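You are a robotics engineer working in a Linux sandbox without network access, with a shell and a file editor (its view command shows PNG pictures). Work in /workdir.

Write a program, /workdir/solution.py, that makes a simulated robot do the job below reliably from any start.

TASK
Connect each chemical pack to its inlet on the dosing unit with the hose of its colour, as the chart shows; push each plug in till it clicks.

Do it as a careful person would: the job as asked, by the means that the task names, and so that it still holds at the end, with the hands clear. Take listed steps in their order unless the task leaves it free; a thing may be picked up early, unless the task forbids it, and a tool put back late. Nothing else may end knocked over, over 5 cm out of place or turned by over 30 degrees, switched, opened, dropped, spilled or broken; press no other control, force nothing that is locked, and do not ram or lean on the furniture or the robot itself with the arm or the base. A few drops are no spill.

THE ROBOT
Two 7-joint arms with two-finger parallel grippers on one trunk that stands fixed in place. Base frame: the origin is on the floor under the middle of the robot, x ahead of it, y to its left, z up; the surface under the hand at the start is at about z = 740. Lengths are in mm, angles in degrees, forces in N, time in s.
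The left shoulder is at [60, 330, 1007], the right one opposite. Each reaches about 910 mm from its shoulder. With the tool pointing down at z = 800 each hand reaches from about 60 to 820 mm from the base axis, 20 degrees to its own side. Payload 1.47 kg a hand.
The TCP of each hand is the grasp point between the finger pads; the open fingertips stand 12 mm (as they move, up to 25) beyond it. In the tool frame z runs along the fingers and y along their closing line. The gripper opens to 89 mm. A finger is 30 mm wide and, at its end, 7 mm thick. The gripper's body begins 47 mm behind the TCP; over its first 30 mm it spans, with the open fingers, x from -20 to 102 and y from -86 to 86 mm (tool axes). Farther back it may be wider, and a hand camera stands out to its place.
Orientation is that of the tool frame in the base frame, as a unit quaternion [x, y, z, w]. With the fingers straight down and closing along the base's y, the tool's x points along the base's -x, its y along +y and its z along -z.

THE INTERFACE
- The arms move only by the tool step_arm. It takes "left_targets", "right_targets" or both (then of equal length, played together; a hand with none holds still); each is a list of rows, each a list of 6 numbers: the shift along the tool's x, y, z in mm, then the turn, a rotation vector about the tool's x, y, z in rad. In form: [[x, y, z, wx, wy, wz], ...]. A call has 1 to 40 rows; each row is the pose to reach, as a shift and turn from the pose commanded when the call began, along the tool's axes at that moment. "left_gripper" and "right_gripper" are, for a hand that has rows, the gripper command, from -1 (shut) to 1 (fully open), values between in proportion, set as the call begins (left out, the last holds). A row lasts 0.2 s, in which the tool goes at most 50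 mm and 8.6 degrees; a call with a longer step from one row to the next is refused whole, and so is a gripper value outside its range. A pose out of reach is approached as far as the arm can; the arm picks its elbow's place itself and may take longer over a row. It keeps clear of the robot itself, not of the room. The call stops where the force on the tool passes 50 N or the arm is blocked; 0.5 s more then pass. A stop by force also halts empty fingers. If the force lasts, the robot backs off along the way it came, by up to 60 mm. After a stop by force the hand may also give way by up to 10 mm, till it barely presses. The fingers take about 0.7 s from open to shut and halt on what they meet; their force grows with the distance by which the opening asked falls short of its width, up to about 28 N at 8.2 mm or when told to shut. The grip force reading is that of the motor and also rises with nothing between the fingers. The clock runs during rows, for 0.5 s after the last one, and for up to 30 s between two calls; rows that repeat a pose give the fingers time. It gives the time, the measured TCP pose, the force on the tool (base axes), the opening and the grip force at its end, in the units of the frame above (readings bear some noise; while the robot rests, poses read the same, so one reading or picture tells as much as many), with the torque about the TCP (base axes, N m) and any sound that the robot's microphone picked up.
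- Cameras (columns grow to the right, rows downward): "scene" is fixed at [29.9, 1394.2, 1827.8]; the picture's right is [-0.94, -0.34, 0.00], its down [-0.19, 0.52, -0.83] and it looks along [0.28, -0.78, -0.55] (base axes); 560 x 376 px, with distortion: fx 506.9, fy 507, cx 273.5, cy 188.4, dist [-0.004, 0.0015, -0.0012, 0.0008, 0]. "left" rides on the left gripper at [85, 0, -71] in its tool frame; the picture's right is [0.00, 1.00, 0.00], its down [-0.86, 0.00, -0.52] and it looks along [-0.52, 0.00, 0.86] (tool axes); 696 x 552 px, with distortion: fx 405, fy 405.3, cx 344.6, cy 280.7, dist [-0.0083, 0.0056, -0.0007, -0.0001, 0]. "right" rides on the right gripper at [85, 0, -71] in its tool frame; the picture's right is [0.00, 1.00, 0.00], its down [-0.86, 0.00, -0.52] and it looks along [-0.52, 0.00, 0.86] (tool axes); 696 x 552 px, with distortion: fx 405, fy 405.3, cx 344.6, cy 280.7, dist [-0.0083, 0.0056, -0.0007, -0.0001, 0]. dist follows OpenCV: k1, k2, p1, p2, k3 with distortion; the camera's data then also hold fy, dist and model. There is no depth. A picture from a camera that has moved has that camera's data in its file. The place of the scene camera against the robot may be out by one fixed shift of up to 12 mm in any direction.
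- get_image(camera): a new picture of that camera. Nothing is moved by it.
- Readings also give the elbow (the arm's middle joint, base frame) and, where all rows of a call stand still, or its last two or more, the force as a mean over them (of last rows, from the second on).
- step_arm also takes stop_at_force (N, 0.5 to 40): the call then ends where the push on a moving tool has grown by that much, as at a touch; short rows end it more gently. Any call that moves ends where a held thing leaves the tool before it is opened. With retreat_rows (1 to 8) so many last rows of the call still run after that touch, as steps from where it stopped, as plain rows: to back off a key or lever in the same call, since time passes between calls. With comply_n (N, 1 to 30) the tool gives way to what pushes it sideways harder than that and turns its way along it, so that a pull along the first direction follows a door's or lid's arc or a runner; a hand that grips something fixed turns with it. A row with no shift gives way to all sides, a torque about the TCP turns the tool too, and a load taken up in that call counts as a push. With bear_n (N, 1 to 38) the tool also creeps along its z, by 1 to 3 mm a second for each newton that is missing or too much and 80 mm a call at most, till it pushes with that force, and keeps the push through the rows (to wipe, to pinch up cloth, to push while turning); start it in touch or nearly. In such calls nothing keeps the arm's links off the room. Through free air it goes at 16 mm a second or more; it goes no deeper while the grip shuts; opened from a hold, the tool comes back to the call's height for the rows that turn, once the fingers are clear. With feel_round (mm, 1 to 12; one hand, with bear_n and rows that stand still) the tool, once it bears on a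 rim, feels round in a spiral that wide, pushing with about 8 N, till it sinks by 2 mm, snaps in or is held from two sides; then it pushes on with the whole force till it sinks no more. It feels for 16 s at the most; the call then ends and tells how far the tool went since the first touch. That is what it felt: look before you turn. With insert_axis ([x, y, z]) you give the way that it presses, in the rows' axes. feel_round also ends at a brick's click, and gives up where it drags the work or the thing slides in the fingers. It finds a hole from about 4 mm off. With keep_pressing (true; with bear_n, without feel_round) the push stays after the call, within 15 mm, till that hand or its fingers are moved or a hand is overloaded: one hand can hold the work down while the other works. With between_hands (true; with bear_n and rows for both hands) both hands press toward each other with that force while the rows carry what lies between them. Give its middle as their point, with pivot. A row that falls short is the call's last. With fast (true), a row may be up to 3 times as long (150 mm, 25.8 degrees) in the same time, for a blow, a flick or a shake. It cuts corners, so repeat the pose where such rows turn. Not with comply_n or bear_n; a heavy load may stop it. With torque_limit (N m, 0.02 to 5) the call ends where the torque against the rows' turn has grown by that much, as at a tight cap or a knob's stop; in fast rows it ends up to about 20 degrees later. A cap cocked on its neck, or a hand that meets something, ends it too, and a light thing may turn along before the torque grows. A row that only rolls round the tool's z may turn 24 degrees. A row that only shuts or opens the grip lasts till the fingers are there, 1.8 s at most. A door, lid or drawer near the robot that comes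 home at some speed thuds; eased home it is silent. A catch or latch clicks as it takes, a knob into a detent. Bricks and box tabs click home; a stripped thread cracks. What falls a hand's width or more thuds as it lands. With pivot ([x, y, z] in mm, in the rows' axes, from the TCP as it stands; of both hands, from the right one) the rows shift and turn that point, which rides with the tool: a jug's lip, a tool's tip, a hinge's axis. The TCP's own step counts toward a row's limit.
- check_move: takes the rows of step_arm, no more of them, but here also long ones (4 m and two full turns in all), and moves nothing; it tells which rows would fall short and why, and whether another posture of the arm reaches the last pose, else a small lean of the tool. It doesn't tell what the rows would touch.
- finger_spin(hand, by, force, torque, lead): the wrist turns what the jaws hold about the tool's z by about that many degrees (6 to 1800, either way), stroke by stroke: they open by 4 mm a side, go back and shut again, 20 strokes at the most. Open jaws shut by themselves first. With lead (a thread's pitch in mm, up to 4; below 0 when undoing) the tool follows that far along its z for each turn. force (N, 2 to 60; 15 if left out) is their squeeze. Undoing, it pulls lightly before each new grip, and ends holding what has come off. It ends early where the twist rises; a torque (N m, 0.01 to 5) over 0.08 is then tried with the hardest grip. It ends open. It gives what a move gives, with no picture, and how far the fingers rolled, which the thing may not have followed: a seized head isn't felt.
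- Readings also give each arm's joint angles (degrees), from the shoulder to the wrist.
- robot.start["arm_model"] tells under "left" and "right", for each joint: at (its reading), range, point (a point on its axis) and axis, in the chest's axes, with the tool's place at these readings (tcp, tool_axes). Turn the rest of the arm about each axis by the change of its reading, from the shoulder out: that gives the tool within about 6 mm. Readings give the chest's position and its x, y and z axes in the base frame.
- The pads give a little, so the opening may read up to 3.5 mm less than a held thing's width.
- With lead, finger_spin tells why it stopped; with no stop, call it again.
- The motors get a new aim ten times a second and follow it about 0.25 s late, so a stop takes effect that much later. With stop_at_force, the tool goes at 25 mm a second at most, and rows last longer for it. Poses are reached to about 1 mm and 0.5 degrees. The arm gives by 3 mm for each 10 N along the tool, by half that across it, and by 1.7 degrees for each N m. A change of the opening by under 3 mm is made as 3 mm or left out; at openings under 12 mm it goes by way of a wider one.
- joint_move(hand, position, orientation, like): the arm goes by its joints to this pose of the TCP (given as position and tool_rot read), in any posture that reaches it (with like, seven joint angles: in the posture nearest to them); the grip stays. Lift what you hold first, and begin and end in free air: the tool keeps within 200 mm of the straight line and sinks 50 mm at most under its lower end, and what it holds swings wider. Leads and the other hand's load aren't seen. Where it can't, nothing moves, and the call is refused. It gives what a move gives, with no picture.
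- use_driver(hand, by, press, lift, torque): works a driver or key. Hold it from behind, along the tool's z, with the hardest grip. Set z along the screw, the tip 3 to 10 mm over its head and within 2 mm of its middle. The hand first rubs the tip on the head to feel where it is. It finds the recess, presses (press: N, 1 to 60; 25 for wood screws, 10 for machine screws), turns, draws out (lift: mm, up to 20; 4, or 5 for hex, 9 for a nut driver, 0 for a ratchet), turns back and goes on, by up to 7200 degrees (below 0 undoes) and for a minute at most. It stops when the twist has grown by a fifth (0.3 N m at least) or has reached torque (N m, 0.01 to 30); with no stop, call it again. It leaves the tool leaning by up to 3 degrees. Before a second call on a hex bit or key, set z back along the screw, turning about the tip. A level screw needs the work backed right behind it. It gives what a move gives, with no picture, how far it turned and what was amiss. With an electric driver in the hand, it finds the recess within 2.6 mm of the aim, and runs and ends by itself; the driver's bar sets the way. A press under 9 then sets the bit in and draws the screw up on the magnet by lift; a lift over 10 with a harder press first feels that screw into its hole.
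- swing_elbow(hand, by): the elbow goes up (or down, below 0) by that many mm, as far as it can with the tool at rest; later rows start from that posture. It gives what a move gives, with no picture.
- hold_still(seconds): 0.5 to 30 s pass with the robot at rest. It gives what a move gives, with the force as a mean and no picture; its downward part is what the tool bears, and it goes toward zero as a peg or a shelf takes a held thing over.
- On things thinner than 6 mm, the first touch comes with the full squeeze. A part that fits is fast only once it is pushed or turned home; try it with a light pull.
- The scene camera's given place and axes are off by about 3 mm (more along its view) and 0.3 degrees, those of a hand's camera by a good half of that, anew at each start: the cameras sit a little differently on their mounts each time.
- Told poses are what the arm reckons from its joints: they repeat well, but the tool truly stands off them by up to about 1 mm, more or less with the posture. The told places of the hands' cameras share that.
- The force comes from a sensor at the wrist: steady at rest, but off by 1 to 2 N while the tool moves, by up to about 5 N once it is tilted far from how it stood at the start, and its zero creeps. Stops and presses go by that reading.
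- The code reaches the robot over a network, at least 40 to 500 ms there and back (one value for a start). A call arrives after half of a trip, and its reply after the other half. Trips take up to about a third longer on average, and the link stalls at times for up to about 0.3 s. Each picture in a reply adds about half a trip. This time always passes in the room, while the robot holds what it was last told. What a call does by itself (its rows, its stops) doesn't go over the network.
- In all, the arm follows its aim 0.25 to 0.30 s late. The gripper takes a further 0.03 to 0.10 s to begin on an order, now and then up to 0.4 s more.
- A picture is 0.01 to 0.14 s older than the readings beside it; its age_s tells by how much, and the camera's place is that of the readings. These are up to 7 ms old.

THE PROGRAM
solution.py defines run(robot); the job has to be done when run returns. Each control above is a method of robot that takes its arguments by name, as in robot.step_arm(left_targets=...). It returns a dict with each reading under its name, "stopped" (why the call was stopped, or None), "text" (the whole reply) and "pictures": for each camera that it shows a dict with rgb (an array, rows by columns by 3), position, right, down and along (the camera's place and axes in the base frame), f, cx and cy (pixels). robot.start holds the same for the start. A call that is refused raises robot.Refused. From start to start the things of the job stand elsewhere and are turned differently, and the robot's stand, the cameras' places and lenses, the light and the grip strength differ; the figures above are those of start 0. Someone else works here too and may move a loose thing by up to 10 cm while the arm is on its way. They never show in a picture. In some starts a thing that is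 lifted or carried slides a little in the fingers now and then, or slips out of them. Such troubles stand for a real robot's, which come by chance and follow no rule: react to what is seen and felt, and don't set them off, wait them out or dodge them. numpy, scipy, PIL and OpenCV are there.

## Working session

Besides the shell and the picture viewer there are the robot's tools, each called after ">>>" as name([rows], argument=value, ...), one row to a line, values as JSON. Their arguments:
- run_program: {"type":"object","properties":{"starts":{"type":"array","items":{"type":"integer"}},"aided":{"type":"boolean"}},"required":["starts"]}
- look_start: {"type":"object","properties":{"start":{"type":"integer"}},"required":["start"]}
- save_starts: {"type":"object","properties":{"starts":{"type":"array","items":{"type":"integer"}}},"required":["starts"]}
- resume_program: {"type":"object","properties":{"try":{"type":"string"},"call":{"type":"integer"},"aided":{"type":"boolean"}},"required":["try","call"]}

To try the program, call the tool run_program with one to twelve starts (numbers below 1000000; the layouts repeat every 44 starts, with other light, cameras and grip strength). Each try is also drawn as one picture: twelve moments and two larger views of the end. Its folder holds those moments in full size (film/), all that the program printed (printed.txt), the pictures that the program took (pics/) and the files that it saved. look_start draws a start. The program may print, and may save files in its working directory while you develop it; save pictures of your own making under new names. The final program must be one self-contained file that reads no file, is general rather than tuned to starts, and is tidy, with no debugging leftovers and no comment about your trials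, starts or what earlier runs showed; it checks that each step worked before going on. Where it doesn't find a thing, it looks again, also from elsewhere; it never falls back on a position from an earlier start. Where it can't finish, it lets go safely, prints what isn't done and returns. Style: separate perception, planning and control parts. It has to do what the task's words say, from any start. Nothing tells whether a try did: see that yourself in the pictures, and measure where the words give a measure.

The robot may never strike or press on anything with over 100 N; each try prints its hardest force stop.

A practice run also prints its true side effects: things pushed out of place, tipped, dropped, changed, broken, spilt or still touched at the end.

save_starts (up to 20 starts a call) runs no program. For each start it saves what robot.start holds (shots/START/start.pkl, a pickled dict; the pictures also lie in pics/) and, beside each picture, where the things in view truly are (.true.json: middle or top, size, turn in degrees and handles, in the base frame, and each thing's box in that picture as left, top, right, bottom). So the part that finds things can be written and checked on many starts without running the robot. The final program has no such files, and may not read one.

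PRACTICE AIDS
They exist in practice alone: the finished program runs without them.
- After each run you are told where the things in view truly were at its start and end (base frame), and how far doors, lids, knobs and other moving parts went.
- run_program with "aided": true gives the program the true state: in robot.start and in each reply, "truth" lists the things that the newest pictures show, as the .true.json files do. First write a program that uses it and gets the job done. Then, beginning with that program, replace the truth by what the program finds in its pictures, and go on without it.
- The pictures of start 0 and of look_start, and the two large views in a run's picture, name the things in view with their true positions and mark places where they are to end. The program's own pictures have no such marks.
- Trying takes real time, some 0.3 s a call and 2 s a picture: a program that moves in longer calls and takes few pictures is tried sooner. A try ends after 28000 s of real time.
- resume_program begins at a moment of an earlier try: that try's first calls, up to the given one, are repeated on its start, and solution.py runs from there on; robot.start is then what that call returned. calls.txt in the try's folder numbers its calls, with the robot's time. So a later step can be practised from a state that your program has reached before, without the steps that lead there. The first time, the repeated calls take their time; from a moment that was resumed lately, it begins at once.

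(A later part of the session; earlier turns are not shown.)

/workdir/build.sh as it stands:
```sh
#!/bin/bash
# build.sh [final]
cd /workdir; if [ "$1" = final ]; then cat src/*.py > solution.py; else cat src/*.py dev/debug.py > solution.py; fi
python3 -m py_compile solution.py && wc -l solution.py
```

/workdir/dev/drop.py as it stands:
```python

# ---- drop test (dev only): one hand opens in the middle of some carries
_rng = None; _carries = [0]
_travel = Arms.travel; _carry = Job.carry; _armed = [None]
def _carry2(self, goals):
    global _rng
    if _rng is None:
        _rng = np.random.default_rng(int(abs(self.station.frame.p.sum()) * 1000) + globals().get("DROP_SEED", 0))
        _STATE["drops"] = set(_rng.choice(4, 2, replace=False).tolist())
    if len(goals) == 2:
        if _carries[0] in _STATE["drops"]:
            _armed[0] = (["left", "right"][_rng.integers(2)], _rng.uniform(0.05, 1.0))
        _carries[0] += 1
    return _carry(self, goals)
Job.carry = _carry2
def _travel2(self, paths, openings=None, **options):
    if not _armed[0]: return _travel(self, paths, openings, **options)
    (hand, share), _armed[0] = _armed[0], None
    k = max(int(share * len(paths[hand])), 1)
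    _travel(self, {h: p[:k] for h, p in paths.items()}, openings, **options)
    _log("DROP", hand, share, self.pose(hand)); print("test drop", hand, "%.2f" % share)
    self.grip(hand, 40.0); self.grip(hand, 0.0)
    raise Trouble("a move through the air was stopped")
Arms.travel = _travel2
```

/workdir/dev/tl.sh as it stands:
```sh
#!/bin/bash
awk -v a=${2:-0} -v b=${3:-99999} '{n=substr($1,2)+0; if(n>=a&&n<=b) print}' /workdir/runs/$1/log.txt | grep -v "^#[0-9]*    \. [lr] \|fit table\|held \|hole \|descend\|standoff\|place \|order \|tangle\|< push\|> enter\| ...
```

```bash
cd /workdir && cat src/a_common.py src/d_control.py
```

```text
"""Connect each chemical pack to its inlet on the dosing unit with the hose of its colour.

Parts: facts and geometry, perception, planning, control, and the job that ties them together.
Lengths are in mm, angles in degrees and forces in N.
"""
import itertools
from contextlib import suppress
from dataclasses import dataclass
from functools import cached_property, lru_cache

import cv2
import numpy as np
from scipy import ndimage
from scipy.optimize import least_squares, linear_sum_assignment
from scipy.spatial.transform import Rotation

# ======================================================================================
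# Facts and geometry
# ======================================================================================

HANDS = {"left": 1.0, "right": -1.0}            # the side of the robot that each arm is on
SHOULDER, WRIST = np.array([60.0, 330.0, 1007.0]), 230.0     # the left one; how far the wrist is behind the TCP
UP = np.array([0.0, 0.0, 1.0])
FINGERS_DOWN = np.diag([-1.0, 1.0, -1.0])
TABLE = 740.0
TABLE_DEPTH, TABLE_HALF_WIDTH = 280.0, 640.0     # from the middle of the station's front

# Hue and saturation of the hoses, their plugs and the discs on the packs.
COLOURS = {"red": (0.0, 0.56), "yellow": (49.0, 0.60), "green": (139.0, 0.42), "blue": (221.0, 0.52)}

# A plug, along its axis from the middle of its eight-sided barrel.
BARREL_R, BARREL_HALF, TAPER, TAPER_R = 9.0, 14.0, 5.0, 6.5
SPIGOT, COLLAR, COLLAR_R, HOSE_R, HOSE_LENGTH = 14.0, 8.0, 4.6, 3.2, 540.0
TIP = np.array([BARREL_HALF + SPIGOT, 0.0, 0.0])
PLUGS_APART = HOSE_LENGTH + 2 * (BARREL_HALF + COLLAR)

# The station: the discs round the sockets, and what stands out from its front.
PACK_DISC_R, INLET_DISC_R, HOLE_R = 16.0, 14.0, 4.3
PACK_HALF_WIDTH, STATION_HEIGHT, STATION_DEPTH, CHART_BEHIND = 62.0, 192.0, 175.0, 135.0
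RAIL_OUT, RAIL_HEIGHT, PUMP_OUT, PUMP_R, PUMP_HEIGHT = 13.0, 14.0, 15.0, 23.0, 123.0

# The gripper, in the tool frame.
FULL_OPENING, PAD_HALF, PAD_THICK, FINGER_END = 89.0, 15.0, 7.0, 25.5


class Trouble(Exception):
    """A step did not work; the hand is to be made safe and the step planned anew."""


class FellShort(Trouble):
    """An arm did not get to where it was sent; it may have wound itself into a poor posture."""


class Moved(Exception):
    """A plug is not where it was seen; the step is to be planned anew."""


def other_hand(hand):
    return "right" if hand == "left" else "left"


def unit(v):
    v = np.asarray(v, float)
    return v / np.linalg.norm(v, axis=-1, keepdims=True)


def turn(axis, degrees):
    return Rotation.from_rotvec(np.radians(degrees) * np.asarray(axis, float)).as_matrix()


def heading(v):
    return float(np.degrees(np.arctan2(v[1], v[0])))


def pitch_of(v):
    return float(np.degrees(np.arctan2(v[2], np.hypot(v[0], v[1]))))


def axis_frame(yaw, pitch=0.0, roll=0.0):
    """A frame whose x has this heading and rises by pitch; roll turns it about that x."""
    return turn(UP, yaw) @ turn([0, 1, 0], -pitch) @ turn([1, 0, 0], roll)


def level(pose):
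    """The same axis, without roll."""
    along = pose.R[:, 0]
    return Pose(pose.p, axis_frame(heading(along), pitch_of(along)))


def tool_axes(yaw, tilt, roll=0.0):
    """Fingers down, then tilted towards the heading, with the camera trailing."""
    return axis_frame(yaw, 0.0, roll) @ axis_frame(0.0, tilt) @ FINGERS_DOWN


def tool_angles(axes):
    """The yaw, tilt and roll that give these tool axes."""
    yaw, roll, pitch = Rotation.from_matrix(axes @ FINGERS_DOWN).as_euler("ZXY", degrees=True)
    return np.array([yaw, -pitch, roll])


@dataclass
class Pose:
    p: np.ndarray
    R: np.ndarray

    def apply(self, points):
        return np.asarray(points, float) @ self.R.T + self.p

    def local(self, points):
        return (np.asarray(points, float) - self.p) @ self.R

    def __matmul__(self, other):
        return Pose(self.apply(other.p), self.R @ other.R)

    def inverse(self):
        return Pose(-self.p @ self.R, self.R.T)

    def shifted(self, by):
        return Pose(self.p + np.asarray(by, float), self.R)

    def slid(self, by):
        """Shifted along its own axes."""
        return Pose(self.apply(by), self.R)

    def turned(self, yaw, pitch=0.0, roll=0.0):
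        """Turned about its own axes."""
        return Pose(self.p, self.R @ axis_frame(yaw, pitch, roll))

    def gap(self, other):
        """Distance and angle to another pose."""
        angle = Rotation.from_matrix(self.R.T @ other.R).magnitude()
        return float(np.linalg.norm(other.p - self.p)), float(np.degrees(angle))

    def towards(self, other, share):
        spin = Rotation.from_matrix(self.R.T @ other.R).as_rotvec()
        return Pose(self.p + share * (other.p - self.p), self.R @ Rotation.from_rotvec(share * spin).as_matrix())


# ======================================================================================
# Control
# ======================================================================================

# How far an arm that holds a plug yields to each newton, in the axes of the socket: it sags as it pushes.
GIVE = np.array([[0.6, 0.0, 0.28], [0.0, 0.1, 0.0], [0.28, 0.0, 0.42]])


class Arms:
    """Moves, readings and pictures; aims are the poses that the hands were last told to take."""

    def __init__(self, robot):
        self.robot = robot
        self.now = dict(robot.start)
        self.aims = {hand: self.pose(hand) for hand in HANDS}
        self.asked = {hand: self.opening(hand) for hand in HANDS}
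        self.camera_errors = dict.fromkeys(HANDS)
        self.clicks = 0
        self.popped = False         # whether a plug was heard to come out

    def call(self, control, **arguments):
        try:
            reply = getattr(self.robot, control)(**arguments)
        except self.robot.Refused as refusal:
            raise Trouble(f"{control} was refused: {refusal}") from None
        self.clicks += any(word in str(reply.get("heard")) for word in ("snap", "click"))
        self.popped |= "pop" in str(reply.get("heard"))
        self.now.update(reply)
        return reply

    def pose(self, hand):
        return Pose(np.array(self.now[hand + "_position"], float), Rotation.from_quat(self.now[hand + "_tool_rot"]).as_matrix())

    def force(self, hand):
        return np.array(self.now[hand + "_wrist_force"], float)

    def opening(self, hand):
        return float(self.now[hand + "_opening"])

    def joints(self, hand):
        return np.array(self.now[hand + "_joint angles"], float)

    def holds(self, hand, width):
        """Whether the fingers are shut on something of about this width."""
        return self.asked[hand] == 0.0 and width - 3.2 < self.opening(hand) < width + 1.8

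    def picture(self, hand):
        return self.call("get_image", camera=hand)["pictures"][hand]

    def look(self, hand):
        return Shot(self.picture(hand), self.camera_errors[hand])

    def rows(self, paths, step):
        """The waypoints of the hands, filled in to rows that are short enough."""
        rows = [{hand: self.aims[hand] for hand in paths}]
        for k in range(max(map(len, paths.values()))):
            starts, goals = rows[-1], {hand: path[min(k, len(path) - 1)] for hand, path in paths.items()}
            count = max(int(np.ceil((np.array([starts[hand].gap(goals[hand]) for hand in paths]) / [step, 8.0]).max())), 1)
            rows += [{hand: starts[hand].towards(goals[hand], n / count) for hand in paths} for n in range(1, count + 1)]
        return rows

    def play(self, paths, openings=None, step=45.0, **options):
        """Lead the hands through their waypoints together; False if a force, a block or a slip stopped them."""
        rows, openings = self.rows(paths, step), openings or {}
        self.asked.update(openings)
        for first in range(0, len(rows) - 1, 20):
            some = rows[first or 1:first + 21]
            arguments = {f"{hand}_gripper": 2.0 * opening / FULL_OPENING - 1.0 for hand, opening in openings.items()}
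            for hand in paths:
                if self.aims[hand].gap(rows[first][hand])[0] > 6.0:
                    raise FellShort(f"the {hand} arm fell short")
                steps = [self.aims[hand].inverse() @ row[hand] for row in some]
                arguments[hand + "_targets"] = [[*map(float, s.p), *map(float, Rotation.from_matrix(s.R).as_rotvec())] for s in steps]
            stopped = self.call("step_arm", **arguments, **options)["stopped"]
            for hand in paths:
                distance, angle = some[-1][hand].gap(self.pose(hand))
                arrived = not stopped and distance < 1.6 and angle < 1.2
                self.aims[hand] = some[-1][hand].towards(self.pose(hand), 0.35 if arrived else 1.0)
            if stopped:
                return False
        return True

    def travel(self, paths, openings=None, **options):
        """Play a move through free air and see that it arrived."""
        if not self.play(paths, openings, **options):
            raise Trouble("a move through the air was stopped")
        for hand, path in paths.items():
            distance, angle = self.pose(hand).gap(path[-1])
            if distance > 6.0 or angle > 3.0:
                raise FellShort(f"the {hand} arm fell short")

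    def nudge(self, hand, by, **options):
        """Shift the aim of a hand that may be pressing on something."""
        return self.play({hand: [self.aims[hand].shifted(by)] * 2}, **options)

    def grip(self, hand, opening):
        self.play({hand: [self.aims[hand]] * 3}, {hand: opening})

    def repose(self, hand, goal, like):
        """Go to a pose by the joints, into the posture nearest to the given one."""
        self.call("joint_move", hand=hand, position=[float(v) for v in goal.p], like=[float(v) for v in like],
                  orientation=[float(v) for v in Rotation.from_matrix(goal.R).as_quat()])
        self.aims[hand] = self.pose(hand)

    def descend(self, hand, goal):
        """Go to a pose among things, gently at the end; return how far short of it a touch stopped the hand."""
        start = self.aims[hand]
        near = goal.towards(start, min(8.0 / max(start.gap(goal)[0], 1e-6), 1.0))
        if self.play({hand: [near]}, step=5.0, stop_at_force=4.0) and self.play({hand: [goal]}, step=1.4, stop_at_force=3.0):
            return 0.0
        return self.pose(hand).gap(goal)[0]

    def push(self, hand, goal, axes, tip, free, most):
        """Push along a socket's axis in small steps, till it clicks, the tool is level with the goal or the push is too hard.

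        Loads across the axis would wedge the plug: they are given way to before the push grows. The tool is
        kept to the goal's axes by turning it about the tip; free is the force reading out of touch.
        Returns whether it clicked.
        """
        clicks = self.clicks
        for _ in range(30):
            tool, aim, load = self.pose(hand), self.aims[hand], (self.force(hand) - free) @ axes
            if self.clicks > clicks or -load[0] > most or (goal.p - tool.p) @ axes[:, 0] < 0.0:
                break
            harder = np.interp(np.linalg.norm(load[1:]), [2.5, 6.0], [3.5, 0.0])
            step = axes @ GIVE @ [harder, *np.clip(0.45 * load[1:], -3.0, 3.0)]
            turned = aim.R @ tool.R.T @ tool.towards(goal, 0.4).R
            if not self.play({hand: [Pose(aim.apply(tip) + step - turned @ tip, turned)] * 2}):
                break
        return self.clicks > clicks

    def unload(self, hand, axes, free):
        """Ease off a push on a socket with these axes."""
        for _ in range(4):
            load = (self.force(hand) - free) @ axes
            if np.linalg.norm(load) < 4.0:
                return
            self.nudge(hand, axes @ GIVE @ (0.7 * load))
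```

```bash
cd /workdir && ./build.sh && echo "DROP_SEED = 5" >> solution.py && cat dev/drop.py >> solution.py && python3 -m py_compile solution.py && echo ok
```

```text
2290 solution.py
ok
```

>>> run_program(starts=[88,98,111,96,90,92])

```text
start 88: the program ran to its end; ended at 793 s after 433 calls; force stops 0; side effects: none; picture: runs/025_start88/film.png
truly, at the start (base frame, mm): red hose middle [497.0, -98.0, 745.0]; red hose plug middle [570.0, 178.0, 749.0], turned -115.0 degrees; red hose plug middle [514.0, -385.0, 749.0], turned -175.0 degrees; blue hose middle [412.0, -32.0, 744.0]; blue hose plug middle [376.0, 259.0, 749.0], turned 178.0 degrees; blue hose plug middle [450.0, -322.0, 749.0], turned 23.0 degrees; green hose middle [562.0, -14.0, 744.0]; green hose plug middle [537.0, 277.0, 749.0], turned 174.0 degrees; green hose plug middle [563.0, -306.0, 749.0], turned 40.0 degrees; yellow hose middle [520.0, 131.0, 745.0]; yellow hose plug middle [488.0, 422.0, 749.0], turned 122.0 degrees; yellow hose plug middle [584.0, -153.0, 749.0], turned -75.0 degrees
truly, at the end (base frame, mm): red hose middle [457.0, 109.0, 763.0]; red hose plug middle [600.0, 215.0, 790.0], turned -79.0 degrees; red hose plug middle [599.0, -20.0, 790.0], turned -157.0 degrees; blue hose middle [457.0, -189.0, 764.0]; blue hose plug middle [599.0, -80.0, 790.0], turned -117.0 degrees; blue hose plug middle [600.0, -305.0, 790.0], turned 62.0 degrees; green hose middle [466.0, -45.0, 763.0]; green hose plug middle [599.0, 100.0, 790.0], turned 137.0 degrees; green hose plug middle [600.0, -195.0, 790.0], turned 81.0 degrees; yellow hose middle [463.0, 186.0, 765.0]; yellow hose plug middle [600.0, 325.0, 790.0], turned -89.0 degrees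; yellow hose plug middle [599.0, 40.0, 790.0], turned -89.0 degrees; sanitiser pack middle [686.0, -195.0, 825.0], turned -90.0 degrees; detergent pack middle [686.0, 215.0, 825.0], turned -90.0 degrees; descaler pack middle [686.0, 325.0, 825.0], turned -90.0 degrees; rinse aid pack middle [686.0, -305.0, 825.0], turned -90.0 degrees
test drop right 0.11
Trying anew: the blue plug slipped from the right hand
test drop right 0.98
Trying anew: the yellow plug slipped from the right hand
All four hoses are connected; all eight plugs clicked.
calls 433 real 897 s

start 98: the program ran to its end; ended at 1025 s after 511 calls; force stops 0; side effects: none; picture: runs/025_start98/film.png
truly, at the start (base frame, mm): red hose middle [462.0, -84.0, 745.0]; red hose plug middle [532.0, 200.0, 749.0], turned -102.0 degrees; red hose plug middle [404.0, -372.0, 749.0], turned 139.0 degrees; blue hose middle [360.0, 69.0, 744.0]; blue hose plug middle [402.0, 360.0, 749.0], turned 162.0 degrees; blue hose plug middle [319.0, -221.0, 749.0], turned 8.0 degrees; green hose middle [515.0, -17.0, 744.0]; green hose plug middle [490.0, 274.0, 749.0], turned 167.0 degrees; green hose plug middle [526.0, -309.0, 749.0], turned 38.0 degrees; yellow hose middle [428.0, 49.0, 744.0]; yellow hose plug middle [455.0, 341.0, 749.0], turned 165.0 degrees; yellow hose plug middle [402.0, -243.0, 749.0], turned 20.0 degrees
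truly, at the end (base frame, mm): red hose middle [407.0, 52.0, 765.0]; red hose plug middle [550.0, 165.0, 790.0], turned 90.0 degrees; red hose plug middle [549.0, -70.0, 790.0], turned 90.0 degrees; blue hose middle [407.0, -240.0, 765.0]; blue hose plug middle [549.0, -130.0, 790.0], turned 151.0 degrees; blue hose plug middle [550.0, -355.0, 790.0], turned -148.0 degrees; green hose middle [415.0, -97.0, 762.0]; green hose plug middle [549.0, 50.0, 790.0], turned -60.0 degrees; green hose plug middle [550.0, -245.0, 790.0], turned -178.0 degrees; yellow hose middle [412.0, 129.0, 766.0]; yellow hose plug middle [550.0, 275.0, 790.0], turned 50.0 degrees; yellow hose plug middle [549.0, -10.0, 790.0], turned -113.0 degrees; detergent pack middle [636.0, 165.0, 825.0], turned -90.0 degrees; sanitiser pack middle [636.0, -245.0, 825.0], turned -90.0 degrees; descaler pack middle [636.0, 275.0, 825.0], turned -90.0 degrees; rinse aid pack middle [636.0, -355.0, 825.0], turned -90.0 degrees
test drop left 0.87
Trying anew: the yellow plug slipped from the left hand
test drop left 0.08
Trying anew: the yellow plug slipped from the left hand
Trying anew: the red plug is hemmed in
All four hoses are connected; all eight plugs clicked.
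calls 511 real 1163 s

start 111: the program ran to its end; ended at 972 s after 454 calls; force stops 0; side effects: none; picture: runs/025_start111/film.png
truly, at the start (base frame, mm): red hose middle [421.0, -133.0, 744.0]; red hose plug middle [480.0, 150.0, 749.0], turned 53.0 degrees; red hose plug middle [412.0, -425.0, 749.0], turned 24.0 degrees; blue hose middle [311.0, -30.0, 744.0]; blue hose plug middle [271.0, 260.0, 749.0], turned 178.0 degrees; blue hose plug middle [353.0, -320.0, 749.0], turned 24.0 degrees; green hose middle [422.0, 107.0, 745.0]; green hose plug middle [407.0, 398.0, 749.0], turned 171.0 degrees; green hose plug middle [480.0, -179.0, 749.0], turned -22.0 degrees; yellow hose middle [391.0, -19.0, 744.0]; yellow hose plug middle [385.0, 274.0, 749.0], turned 144.0 degrees; yellow hose plug middle [397.0, -312.0, 749.0], turned 156.0 degrees; sanitiser pack middle [585.0, -195.0, 825.0], turned -90.0 degrees; detergent pack middle [585.0, 215.0, 825.0], turned -90.0 degrees; descaler pack middle [585.0, 325.0, 825.0], turned -90.0 degrees; rinse aid pack middle [585.0, -305.0, 825.0], turned -90.0 degrees
truly, at the end (base frame, mm): red hose middle [357.0, 103.0, 763.0]; red hose plug middle [500.0, 215.0, 790.0], turned -5.0 degrees; red hose plug middle [499.0, -20.0, 790.0], turned -129.0 degrees; blue hose middle [357.0, -188.0, 763.0]; blue hose plug middle [499.0, -80.0, 790.0], turned 115.0 degrees; blue hose plug middle [500.0, -305.0, 790.0], turned -148.0 degrees; green hose middle [364.0, -47.0, 767.0]; green hose plug middle [499.0, 100.0, 790.0], turned -33.0 degrees; green hose plug middle [500.0, -195.0, 790.0], turned -67.0 degrees; yellow hose middle [362.0, 179.0, 763.0]; yellow hose plug middle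 [500.0, 325.0, 790.0], turned 31.0 degrees; yellow hose plug middle [499.0, 40.0, 790.0], turned -148.0 degrees; detergent pack middle [586.0, 215.0, 825.0], turned -90.0 degrees; sanitiser pack middle [586.0, -195.0, 825.0], turned -90.0 degrees; descaler pack middle [586.0, 325.0, 825.0], turned -90.0 degrees; rinse aid pack middle [586.0, -305.0, 825.0], turned -90.0 degrees
test drop right 0.58
Trying anew: the red plug slipped from the right hand
test drop right 0.25
Trying anew: the green plug slipped from the right hand
All four hoses are connected; all eight plugs clicked.
calls 454 real 1146 s

start 96: the program ran to its end; ended at 933 s after 410 calls; force stops 0; side effects: none; picture: runs/025_start96/film.png
truly, at the start (base frame, mm): red hose middle [356.0, -69.0, 746.0]; red hose plug middle [459.0, 197.0, 749.0], turned 148.0 degrees; red hose plug middle [343.0, -356.0, 749.0], turned 7.0 degrees; blue hose middle [280.0, 73.0, 744.0]; blue hose plug middle [301.0, 365.0, 749.0], turned 166.0 degrees; blue hose plug middle [261.0, -220.0, 749.0], turned 12.0 degrees; green hose middle [401.0, -21.0, 744.0]; green hose plug middle [341.0, 265.0, 749.0], turned 150.0 degrees; green hose plug middle [463.0, -308.0, 749.0], turned 43.0 degrees; yellow hose middle [411.0, 134.0, 746.0]; yellow hose plug middle [358.0, 422.0, 749.0], turned -171.0 degrees; yellow hose plug middle [480.0, -151.0, 749.0], turned 14.0 degrees; detergent pack middle [585.0, 215.0, 825.0], turned -90.0 degrees; sanitiser pack middle [585.0, -195.0, 825.0], turned -90.0 degrees; descaler pack middle [585.0, 325.0, 825.0], turned -90.0 degrees; rinse aid pack middle [585.0, -305.0, 825.0], turned -90.0 degrees
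truly, at the end (base frame, mm): red hose middle [358.0, 94.0, 762.0]; red hose plug middle [500.0, 215.0, 790.0], turned 90.0 degrees; red hose plug middle [499.0, -20.0, 790.0], turned 91.0 degrees; blue hose middle [354.0, -196.0, 765.0]; blue hose plug middle [499.0, -80.0, 790.0], turned -91.0 degrees; blue hose plug middle [500.0, -305.0, 790.0], turned -90.0 degrees; green hose middle [364.0, -48.0, 765.0]; green hose plug middle [499.0, 100.0, 790.0], turned -20.0 degrees; green hose plug middle [500.0, -195.0, 790.0], turned -153.0 degrees; yellow hose middle [362.0, 179.0, 768.0]; yellow hose plug middle [500.0, 325.0, 790.0], turned 91.0 degrees; yellow hose plug middle [499.0, 40.0, 790.0], turned 90.0 degrees; sanitiser pack middle [586.0, -195.0, 825.0], turned -90.0 degrees; detergent pack middle [586.0, 215.0, 825.0], turned -90.0 degrees; rinse aid pack middle [586.0, -305.0, 825.0], turned -90.0 degrees; descaler pack middle [586.0, 325.0, 825.0], turned -90.0 degrees
test drop right 0.67
Trying anew: the blue plug slipped from the right hand
test drop right 0.88
Trying anew: the blue plug slipped from the right hand
Trying anew: the fingers came down on something
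All four hoses are connected; all eight plugs clicked.
calls 410 real 1065 s

start 90: the program ran to its end; ended at 930 s after 447 calls; force stops 0; side effects: none; picture: runs/025_start90/film.png
truly, at the start (base frame, mm): red hose middle [382.0, 16.0, 744.0]; red hose plug middle [385.0, 309.0, 749.0], turned 94.0 degrees; red hose plug middle [379.0, -277.0, 749.0], turned 21.0 degrees; blue hose middle [312.0, 24.0, 744.0]; blue hose plug middle [305.0, 317.0, 749.0], turned 172.0 degrees; blue hose plug middle [321.0, -269.0, 749.0], turned 18.0 degrees; green hose middle [496.0, 84.0, 744.0]; green hose plug middle [523.0, 375.0, 749.0], turned 165.0 degrees; green hose plug middle [471.0, -208.0, 749.0], turned 6.0 degrees; yellow hose middle [468.0, 192.0, 744.0]; yellow hose plug middle [506.0, 483.0, 749.0], turned 163.0 degrees; yellow hose plug middle [429.0, -98.0, 749.0], turned 20.0 degrees; detergent pack middle [635.0, 265.0, 825.0], turned -90.0 degrees; descaler pack middle [635.0, 375.0, 825.0], turned -90.0 degrees
truly, at the end (base frame, mm): red hose middle [410.0, 174.0, 766.0]; red hose plug middle [550.0, 265.0, 790.0], turned -90.0 degrees; red hose plug middle [549.0, 30.0, 790.0], turned -91.0 degrees; blue hose middle [407.0, -141.0, 763.0]; blue hose plug middle [549.0, -30.0, 790.0], turned -50.0 degrees; blue hose plug middle [550.0, -255.0, 790.0], turned -131.0 degrees; green hose middle [417.0, 12.0, 763.0]; green hose plug middle [549.0, 150.0, 790.0], turned 114.0 degrees; green hose plug middle [550.0, -145.0, 790.0], turned -126.0 degrees; yellow hose middle [415.0, 219.0, 763.0]; yellow hose plug middle [549.0, 90.0, 790.0], turned -110.0 degrees; detergent pack middle [636.0, 265.0, 825.0],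 turned -90.0 degrees; sanitiser pack middle [636.0, -145.0, 825.0], turned -90.0 degrees; descaler pack middle [636.0, 375.0, 825.0], turned -90.0 degrees; rinse aid pack middle [636.0, -255.0, 825.0], turned -90.0 degrees
test drop left 0.40
Trying anew: the blue plug slipped from the left hand
test drop left 0.39
Trying anew: the blue plug slipped from the left hand
All four hoses are connected; all eight plugs clicked.
calls 447 real 1075 s

start 92: the program ran to its end; ended at 777 s after 338 calls; force stops 0; side effects: dosing rinse a on the floor; dosing rinse b on the floor; dosing descaler a on the floor; dosing descaler b on the floor; picture: runs/025_start92/film.png
truly, at the start (base frame, mm): red hose middle [463.0, -123.0, 745.0]; red hose plug middle [403.0, 162.0, 749.0], turned -169.0 degrees; red hose plug middle [473.0, -410.0, 749.0], turned -6.0 degrees; blue hose middle [388.0, 154.0, 744.0]; blue hose plug middle [395.0, 447.0, 749.0], turned 172.0 degrees; blue hose plug middle [385.0, -139.0, 749.0], turned 20.0 degrees; green hose middle [549.0, -87.0, 744.0]; green hose plug middle [518.0, 204.0, 749.0], turned 176.0 degrees; green hose plug middle [582.0, -379.0, 749.0], turned 19.0 degrees; yellow hose middle [446.0, -26.0, 744.0]; yellow hose plug middle [468.0, 265.0, 749.0], turned 142.0 degrees; yellow hose plug middle [430.0, -318.0, 749.0], turned 126.0 degrees; sanitiser pack middle [685.0, -195.0, 825.0], turned -90.0 degrees
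truly, at the end (base frame, mm): red hose middle [456.0, 103.0, 764.0]; red hose plug middle [600.0, 215.0, 790.0], turned 87.0 degrees; red hose plug middle [599.0, -20.0, 790.0], turned -134.0 degrees; blue hose middle [328.0, -504.0, 4.0]; blue hose plug middle [72.0, -405.0, 9.0], turned -104.0 degrees; green hose middle [465.0, -49.0, 762.0]; green hose plug middle [599.0, 100.0, 790.0], turned -6.0 degrees; green hose plug middle [600.0, -195.0, 790.0], turned -170.0 degrees; yellow hose middle [286.0, 476.0, 4.0]; yellow hose plug middle [59.0, 389.0, 9.0], turned -56.0 degrees; detergent pack middle [686.0, 215.0, 825.0], turned -90.0 degrees; sanitiser pack middle [686.0, -195.0, 825.0], turned -90.0 degrees; descaler pack middle [685.0, 325.0, 825.0], turned -90.0 degrees; rinse aid pack middle [685.0, -305.0, 825.0], turned -90.0 degrees
Trying anew: the green plug is hemmed in
Trying anew: the green plug is hemmed in
Trying anew: the green hose cannot be pinched there
Trying anew: the green plug is hemmed in
test drop left 0.96
Trying anew: the blue plug slipped from the left hand
test drop right 0.68
Trying anew: the yellow plug slipped from the right hand
Not done: the yellow hose at its pack, the blue hose at its pack, the yellow hose at its inlet, the blue hose at its inlet
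calls 338 real 827 s
```

```bash
cd /workdir && dev/tl.sh 025_start92 | tail -70; grep -n "DROP\|HEARD\|lay_out" runs/025_start92/log.txt
```

```text
#24 (r:404,158/101 y:468,261/89 g:519,200/95 b:384,-136/-91 y:430,-316/-88 g:581,-377/-84 r:473,-408/-101 b:396,443/89)
#24  ((shift green right P(569 -368 771|-84 0 25) c5 b0))
#28 TROUBLE the green plug is hemmed in
#33 (r:404,158/101 y:468,261/89 g:519,200/96 b:384,-136/-91 y:430,-316/-88 g:581,-377/-84 r:474,-408/-101 b:396,443/89)
#33  ((shift green right P(569 -368 771|-83 0 25) c5 b0))
#37 TROUBLE the green plug is hemmed in
#42 (r:404,158/101 y:468,261/90 g:519,200/96 b:384,-136/-91 y:430,-316/-88 r:473,-408/-101 b:396,443/89 g:581,-377/-84)
#42  ((drag green right P(551 -164 767|-88 0 7) c20 b214))
#44 TROUBLE the green hose cannot be pinched there
#48 (r:404,158/101 y:468,261/90 g:519,200/96 b:384,-136/-91 y:430,-316/-88 b:396,443/89 r:474,-408/-101 g:581,-377/-84)
#48  ((shift green right P(569 -368 771|-84 0 25) c5 b0))
#52 TROUBLE the green plug is hemmed in
#57 (r:404,158/101 y:468,261/89 g:519,200/96 b:384,-136/-91 y:430,-316/-88 g:581,-377/-84 r:473,-408/-101 b:396,443/89)
#57  ((drag green right P(546 -26 765|-83 -0 0) c23 b352))
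#60 < inspect_hose (drag green right P(542 -5 767|-81 0 7) c26 b373)
#73 (r:404,158/101 y:468,262/89 g:445,198/96 b:384,-136/-91 y:430,-316/-88 r:473,-408/-101 b:396,443/89 g:578,-366/-68)
#73  ((drag green right P(545 -286 765|-65 -0 0) c14 b85))
#75 < inspect_hose (drag green right P(535 -262 765|-65 -0 0) c15 b111)
#89 (r:404,158/101 y:468,261/89 g:447,194/90 b:384,-136/-91 y:430,-316/-88 r:473,-408/-101 b:396,443/89 g:524,-377/-69)
#89  ((shift yellow right P(429 -315 767|-88 0 0) c0 b0))
#106 (r:404,158/101 y:469,258/86 g:447,195/90 y:393,-317/-102 b:384,-136/-91 r:473,-408/-101 b:396,443/89 g:524,-377/-69)
#106  ((plug blue left P(395 430 770|88 26 -0) c0 b0), (plug blue right P(384 -123 770|-90 25 0) c0 b0))
#122 > connect ()
#124 DROP left 0.96 P(489 -47 858|2 26 -0)
#125 HEARD thud
#126 TROUBLE a move through the air was stopped
#126 TROUBLE the blue plug slipped from the left hand
#126 TROUBLE the blue plug slipped from the left hand
#129 > bring_back ()
#129 > lay_out (Hold(right blue-pack@[608 -304 789.8]:empty P(-1 0 24|-0 -26 0)))
#137 HEARD thud
#138 HEARD thud
#141 (r:403,158/101 y:469,258/84 g:447,195/90 y:393,-317/-101 r:474,-408/-101 g:524,-377/-69)
#141  ((shift green left P(446 194 772|90 0 0) c1 b0))
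#158 (r:404,158/101 y:469,258/84 g:506,195/86 y:393,-317/-101 r:473,-408/-101 g:516,-378/-73)
#158  ((plug green left P(505 182 770|85 26 -0) c0 b0), (plug green right P(512 -366 770|-73 25 0) c0 b0))
#174 > connect ()
#218 (r:403,158/101 y:469,258/84 y:394,-317/-102 r:474,-408/-101)
#218  ((plug red left P(405 145 770|101 25 0) c0 b0), (plug red right P(476 -395 770|-101 26 -0) c0 b0))
#234 > connect ()
#280 (y:469,258/84 y:393,-317/-102)
#280  ((plug yellow left P(467 245 770|84 25 0) c0 b0), (plug yellow right P(396 -304 770|-102 26 0) c0 b0))
#296 > connect ()
#297 DROP right 0.68 P(425 -117 917|-33 26 0)
#298 HEARD thud
#299 TROUBLE a move through the air was stopped
#299 TROUBLE the yellow plug slipped from the right hand
#299 TROUBLE the yellow plug slipped from the right hand
#302 > bring_back ()
#302 > lay_out (Hold(left yellow-pack@[612 325 788.9]:empty P(-1 -0 24|-0 -25 0)))
#310 HEARD thud
#311 HEARD thud
#314 ()
#314  ()
#317 ()
#317  ()
#317 > check_all ()
#332 ()
#332  ()
#337 ()
#337  ()
#338 END
196:#124 DROP left 0.96 P(489.5 -47.2 858.8|2.1 26.4 -0.0)
198:#125 HEARD thud
208:#129 > lay_out (Hold(right blue-pack@[608.9 -304.8 789.8]:empty P(-1.9 0.0 24.8|-0.0 -26.0 0.0)))
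219:#137 HEARD thud
221:#138 HEARD thud
437:#297 DROP right 0.68 P(425.3 -117.3 917.5|-33.7 26.1 0.0)
439:#298 HEARD thud
449:#302 > lay_out (Hold(left yellow-pack@[612.3 325.5 788.9]:empty P(-1.9 -0.0 24.7|-0.0 -25.8 0.0)))
460:#310 HEARD thud
462:#311 HEARD thud
```

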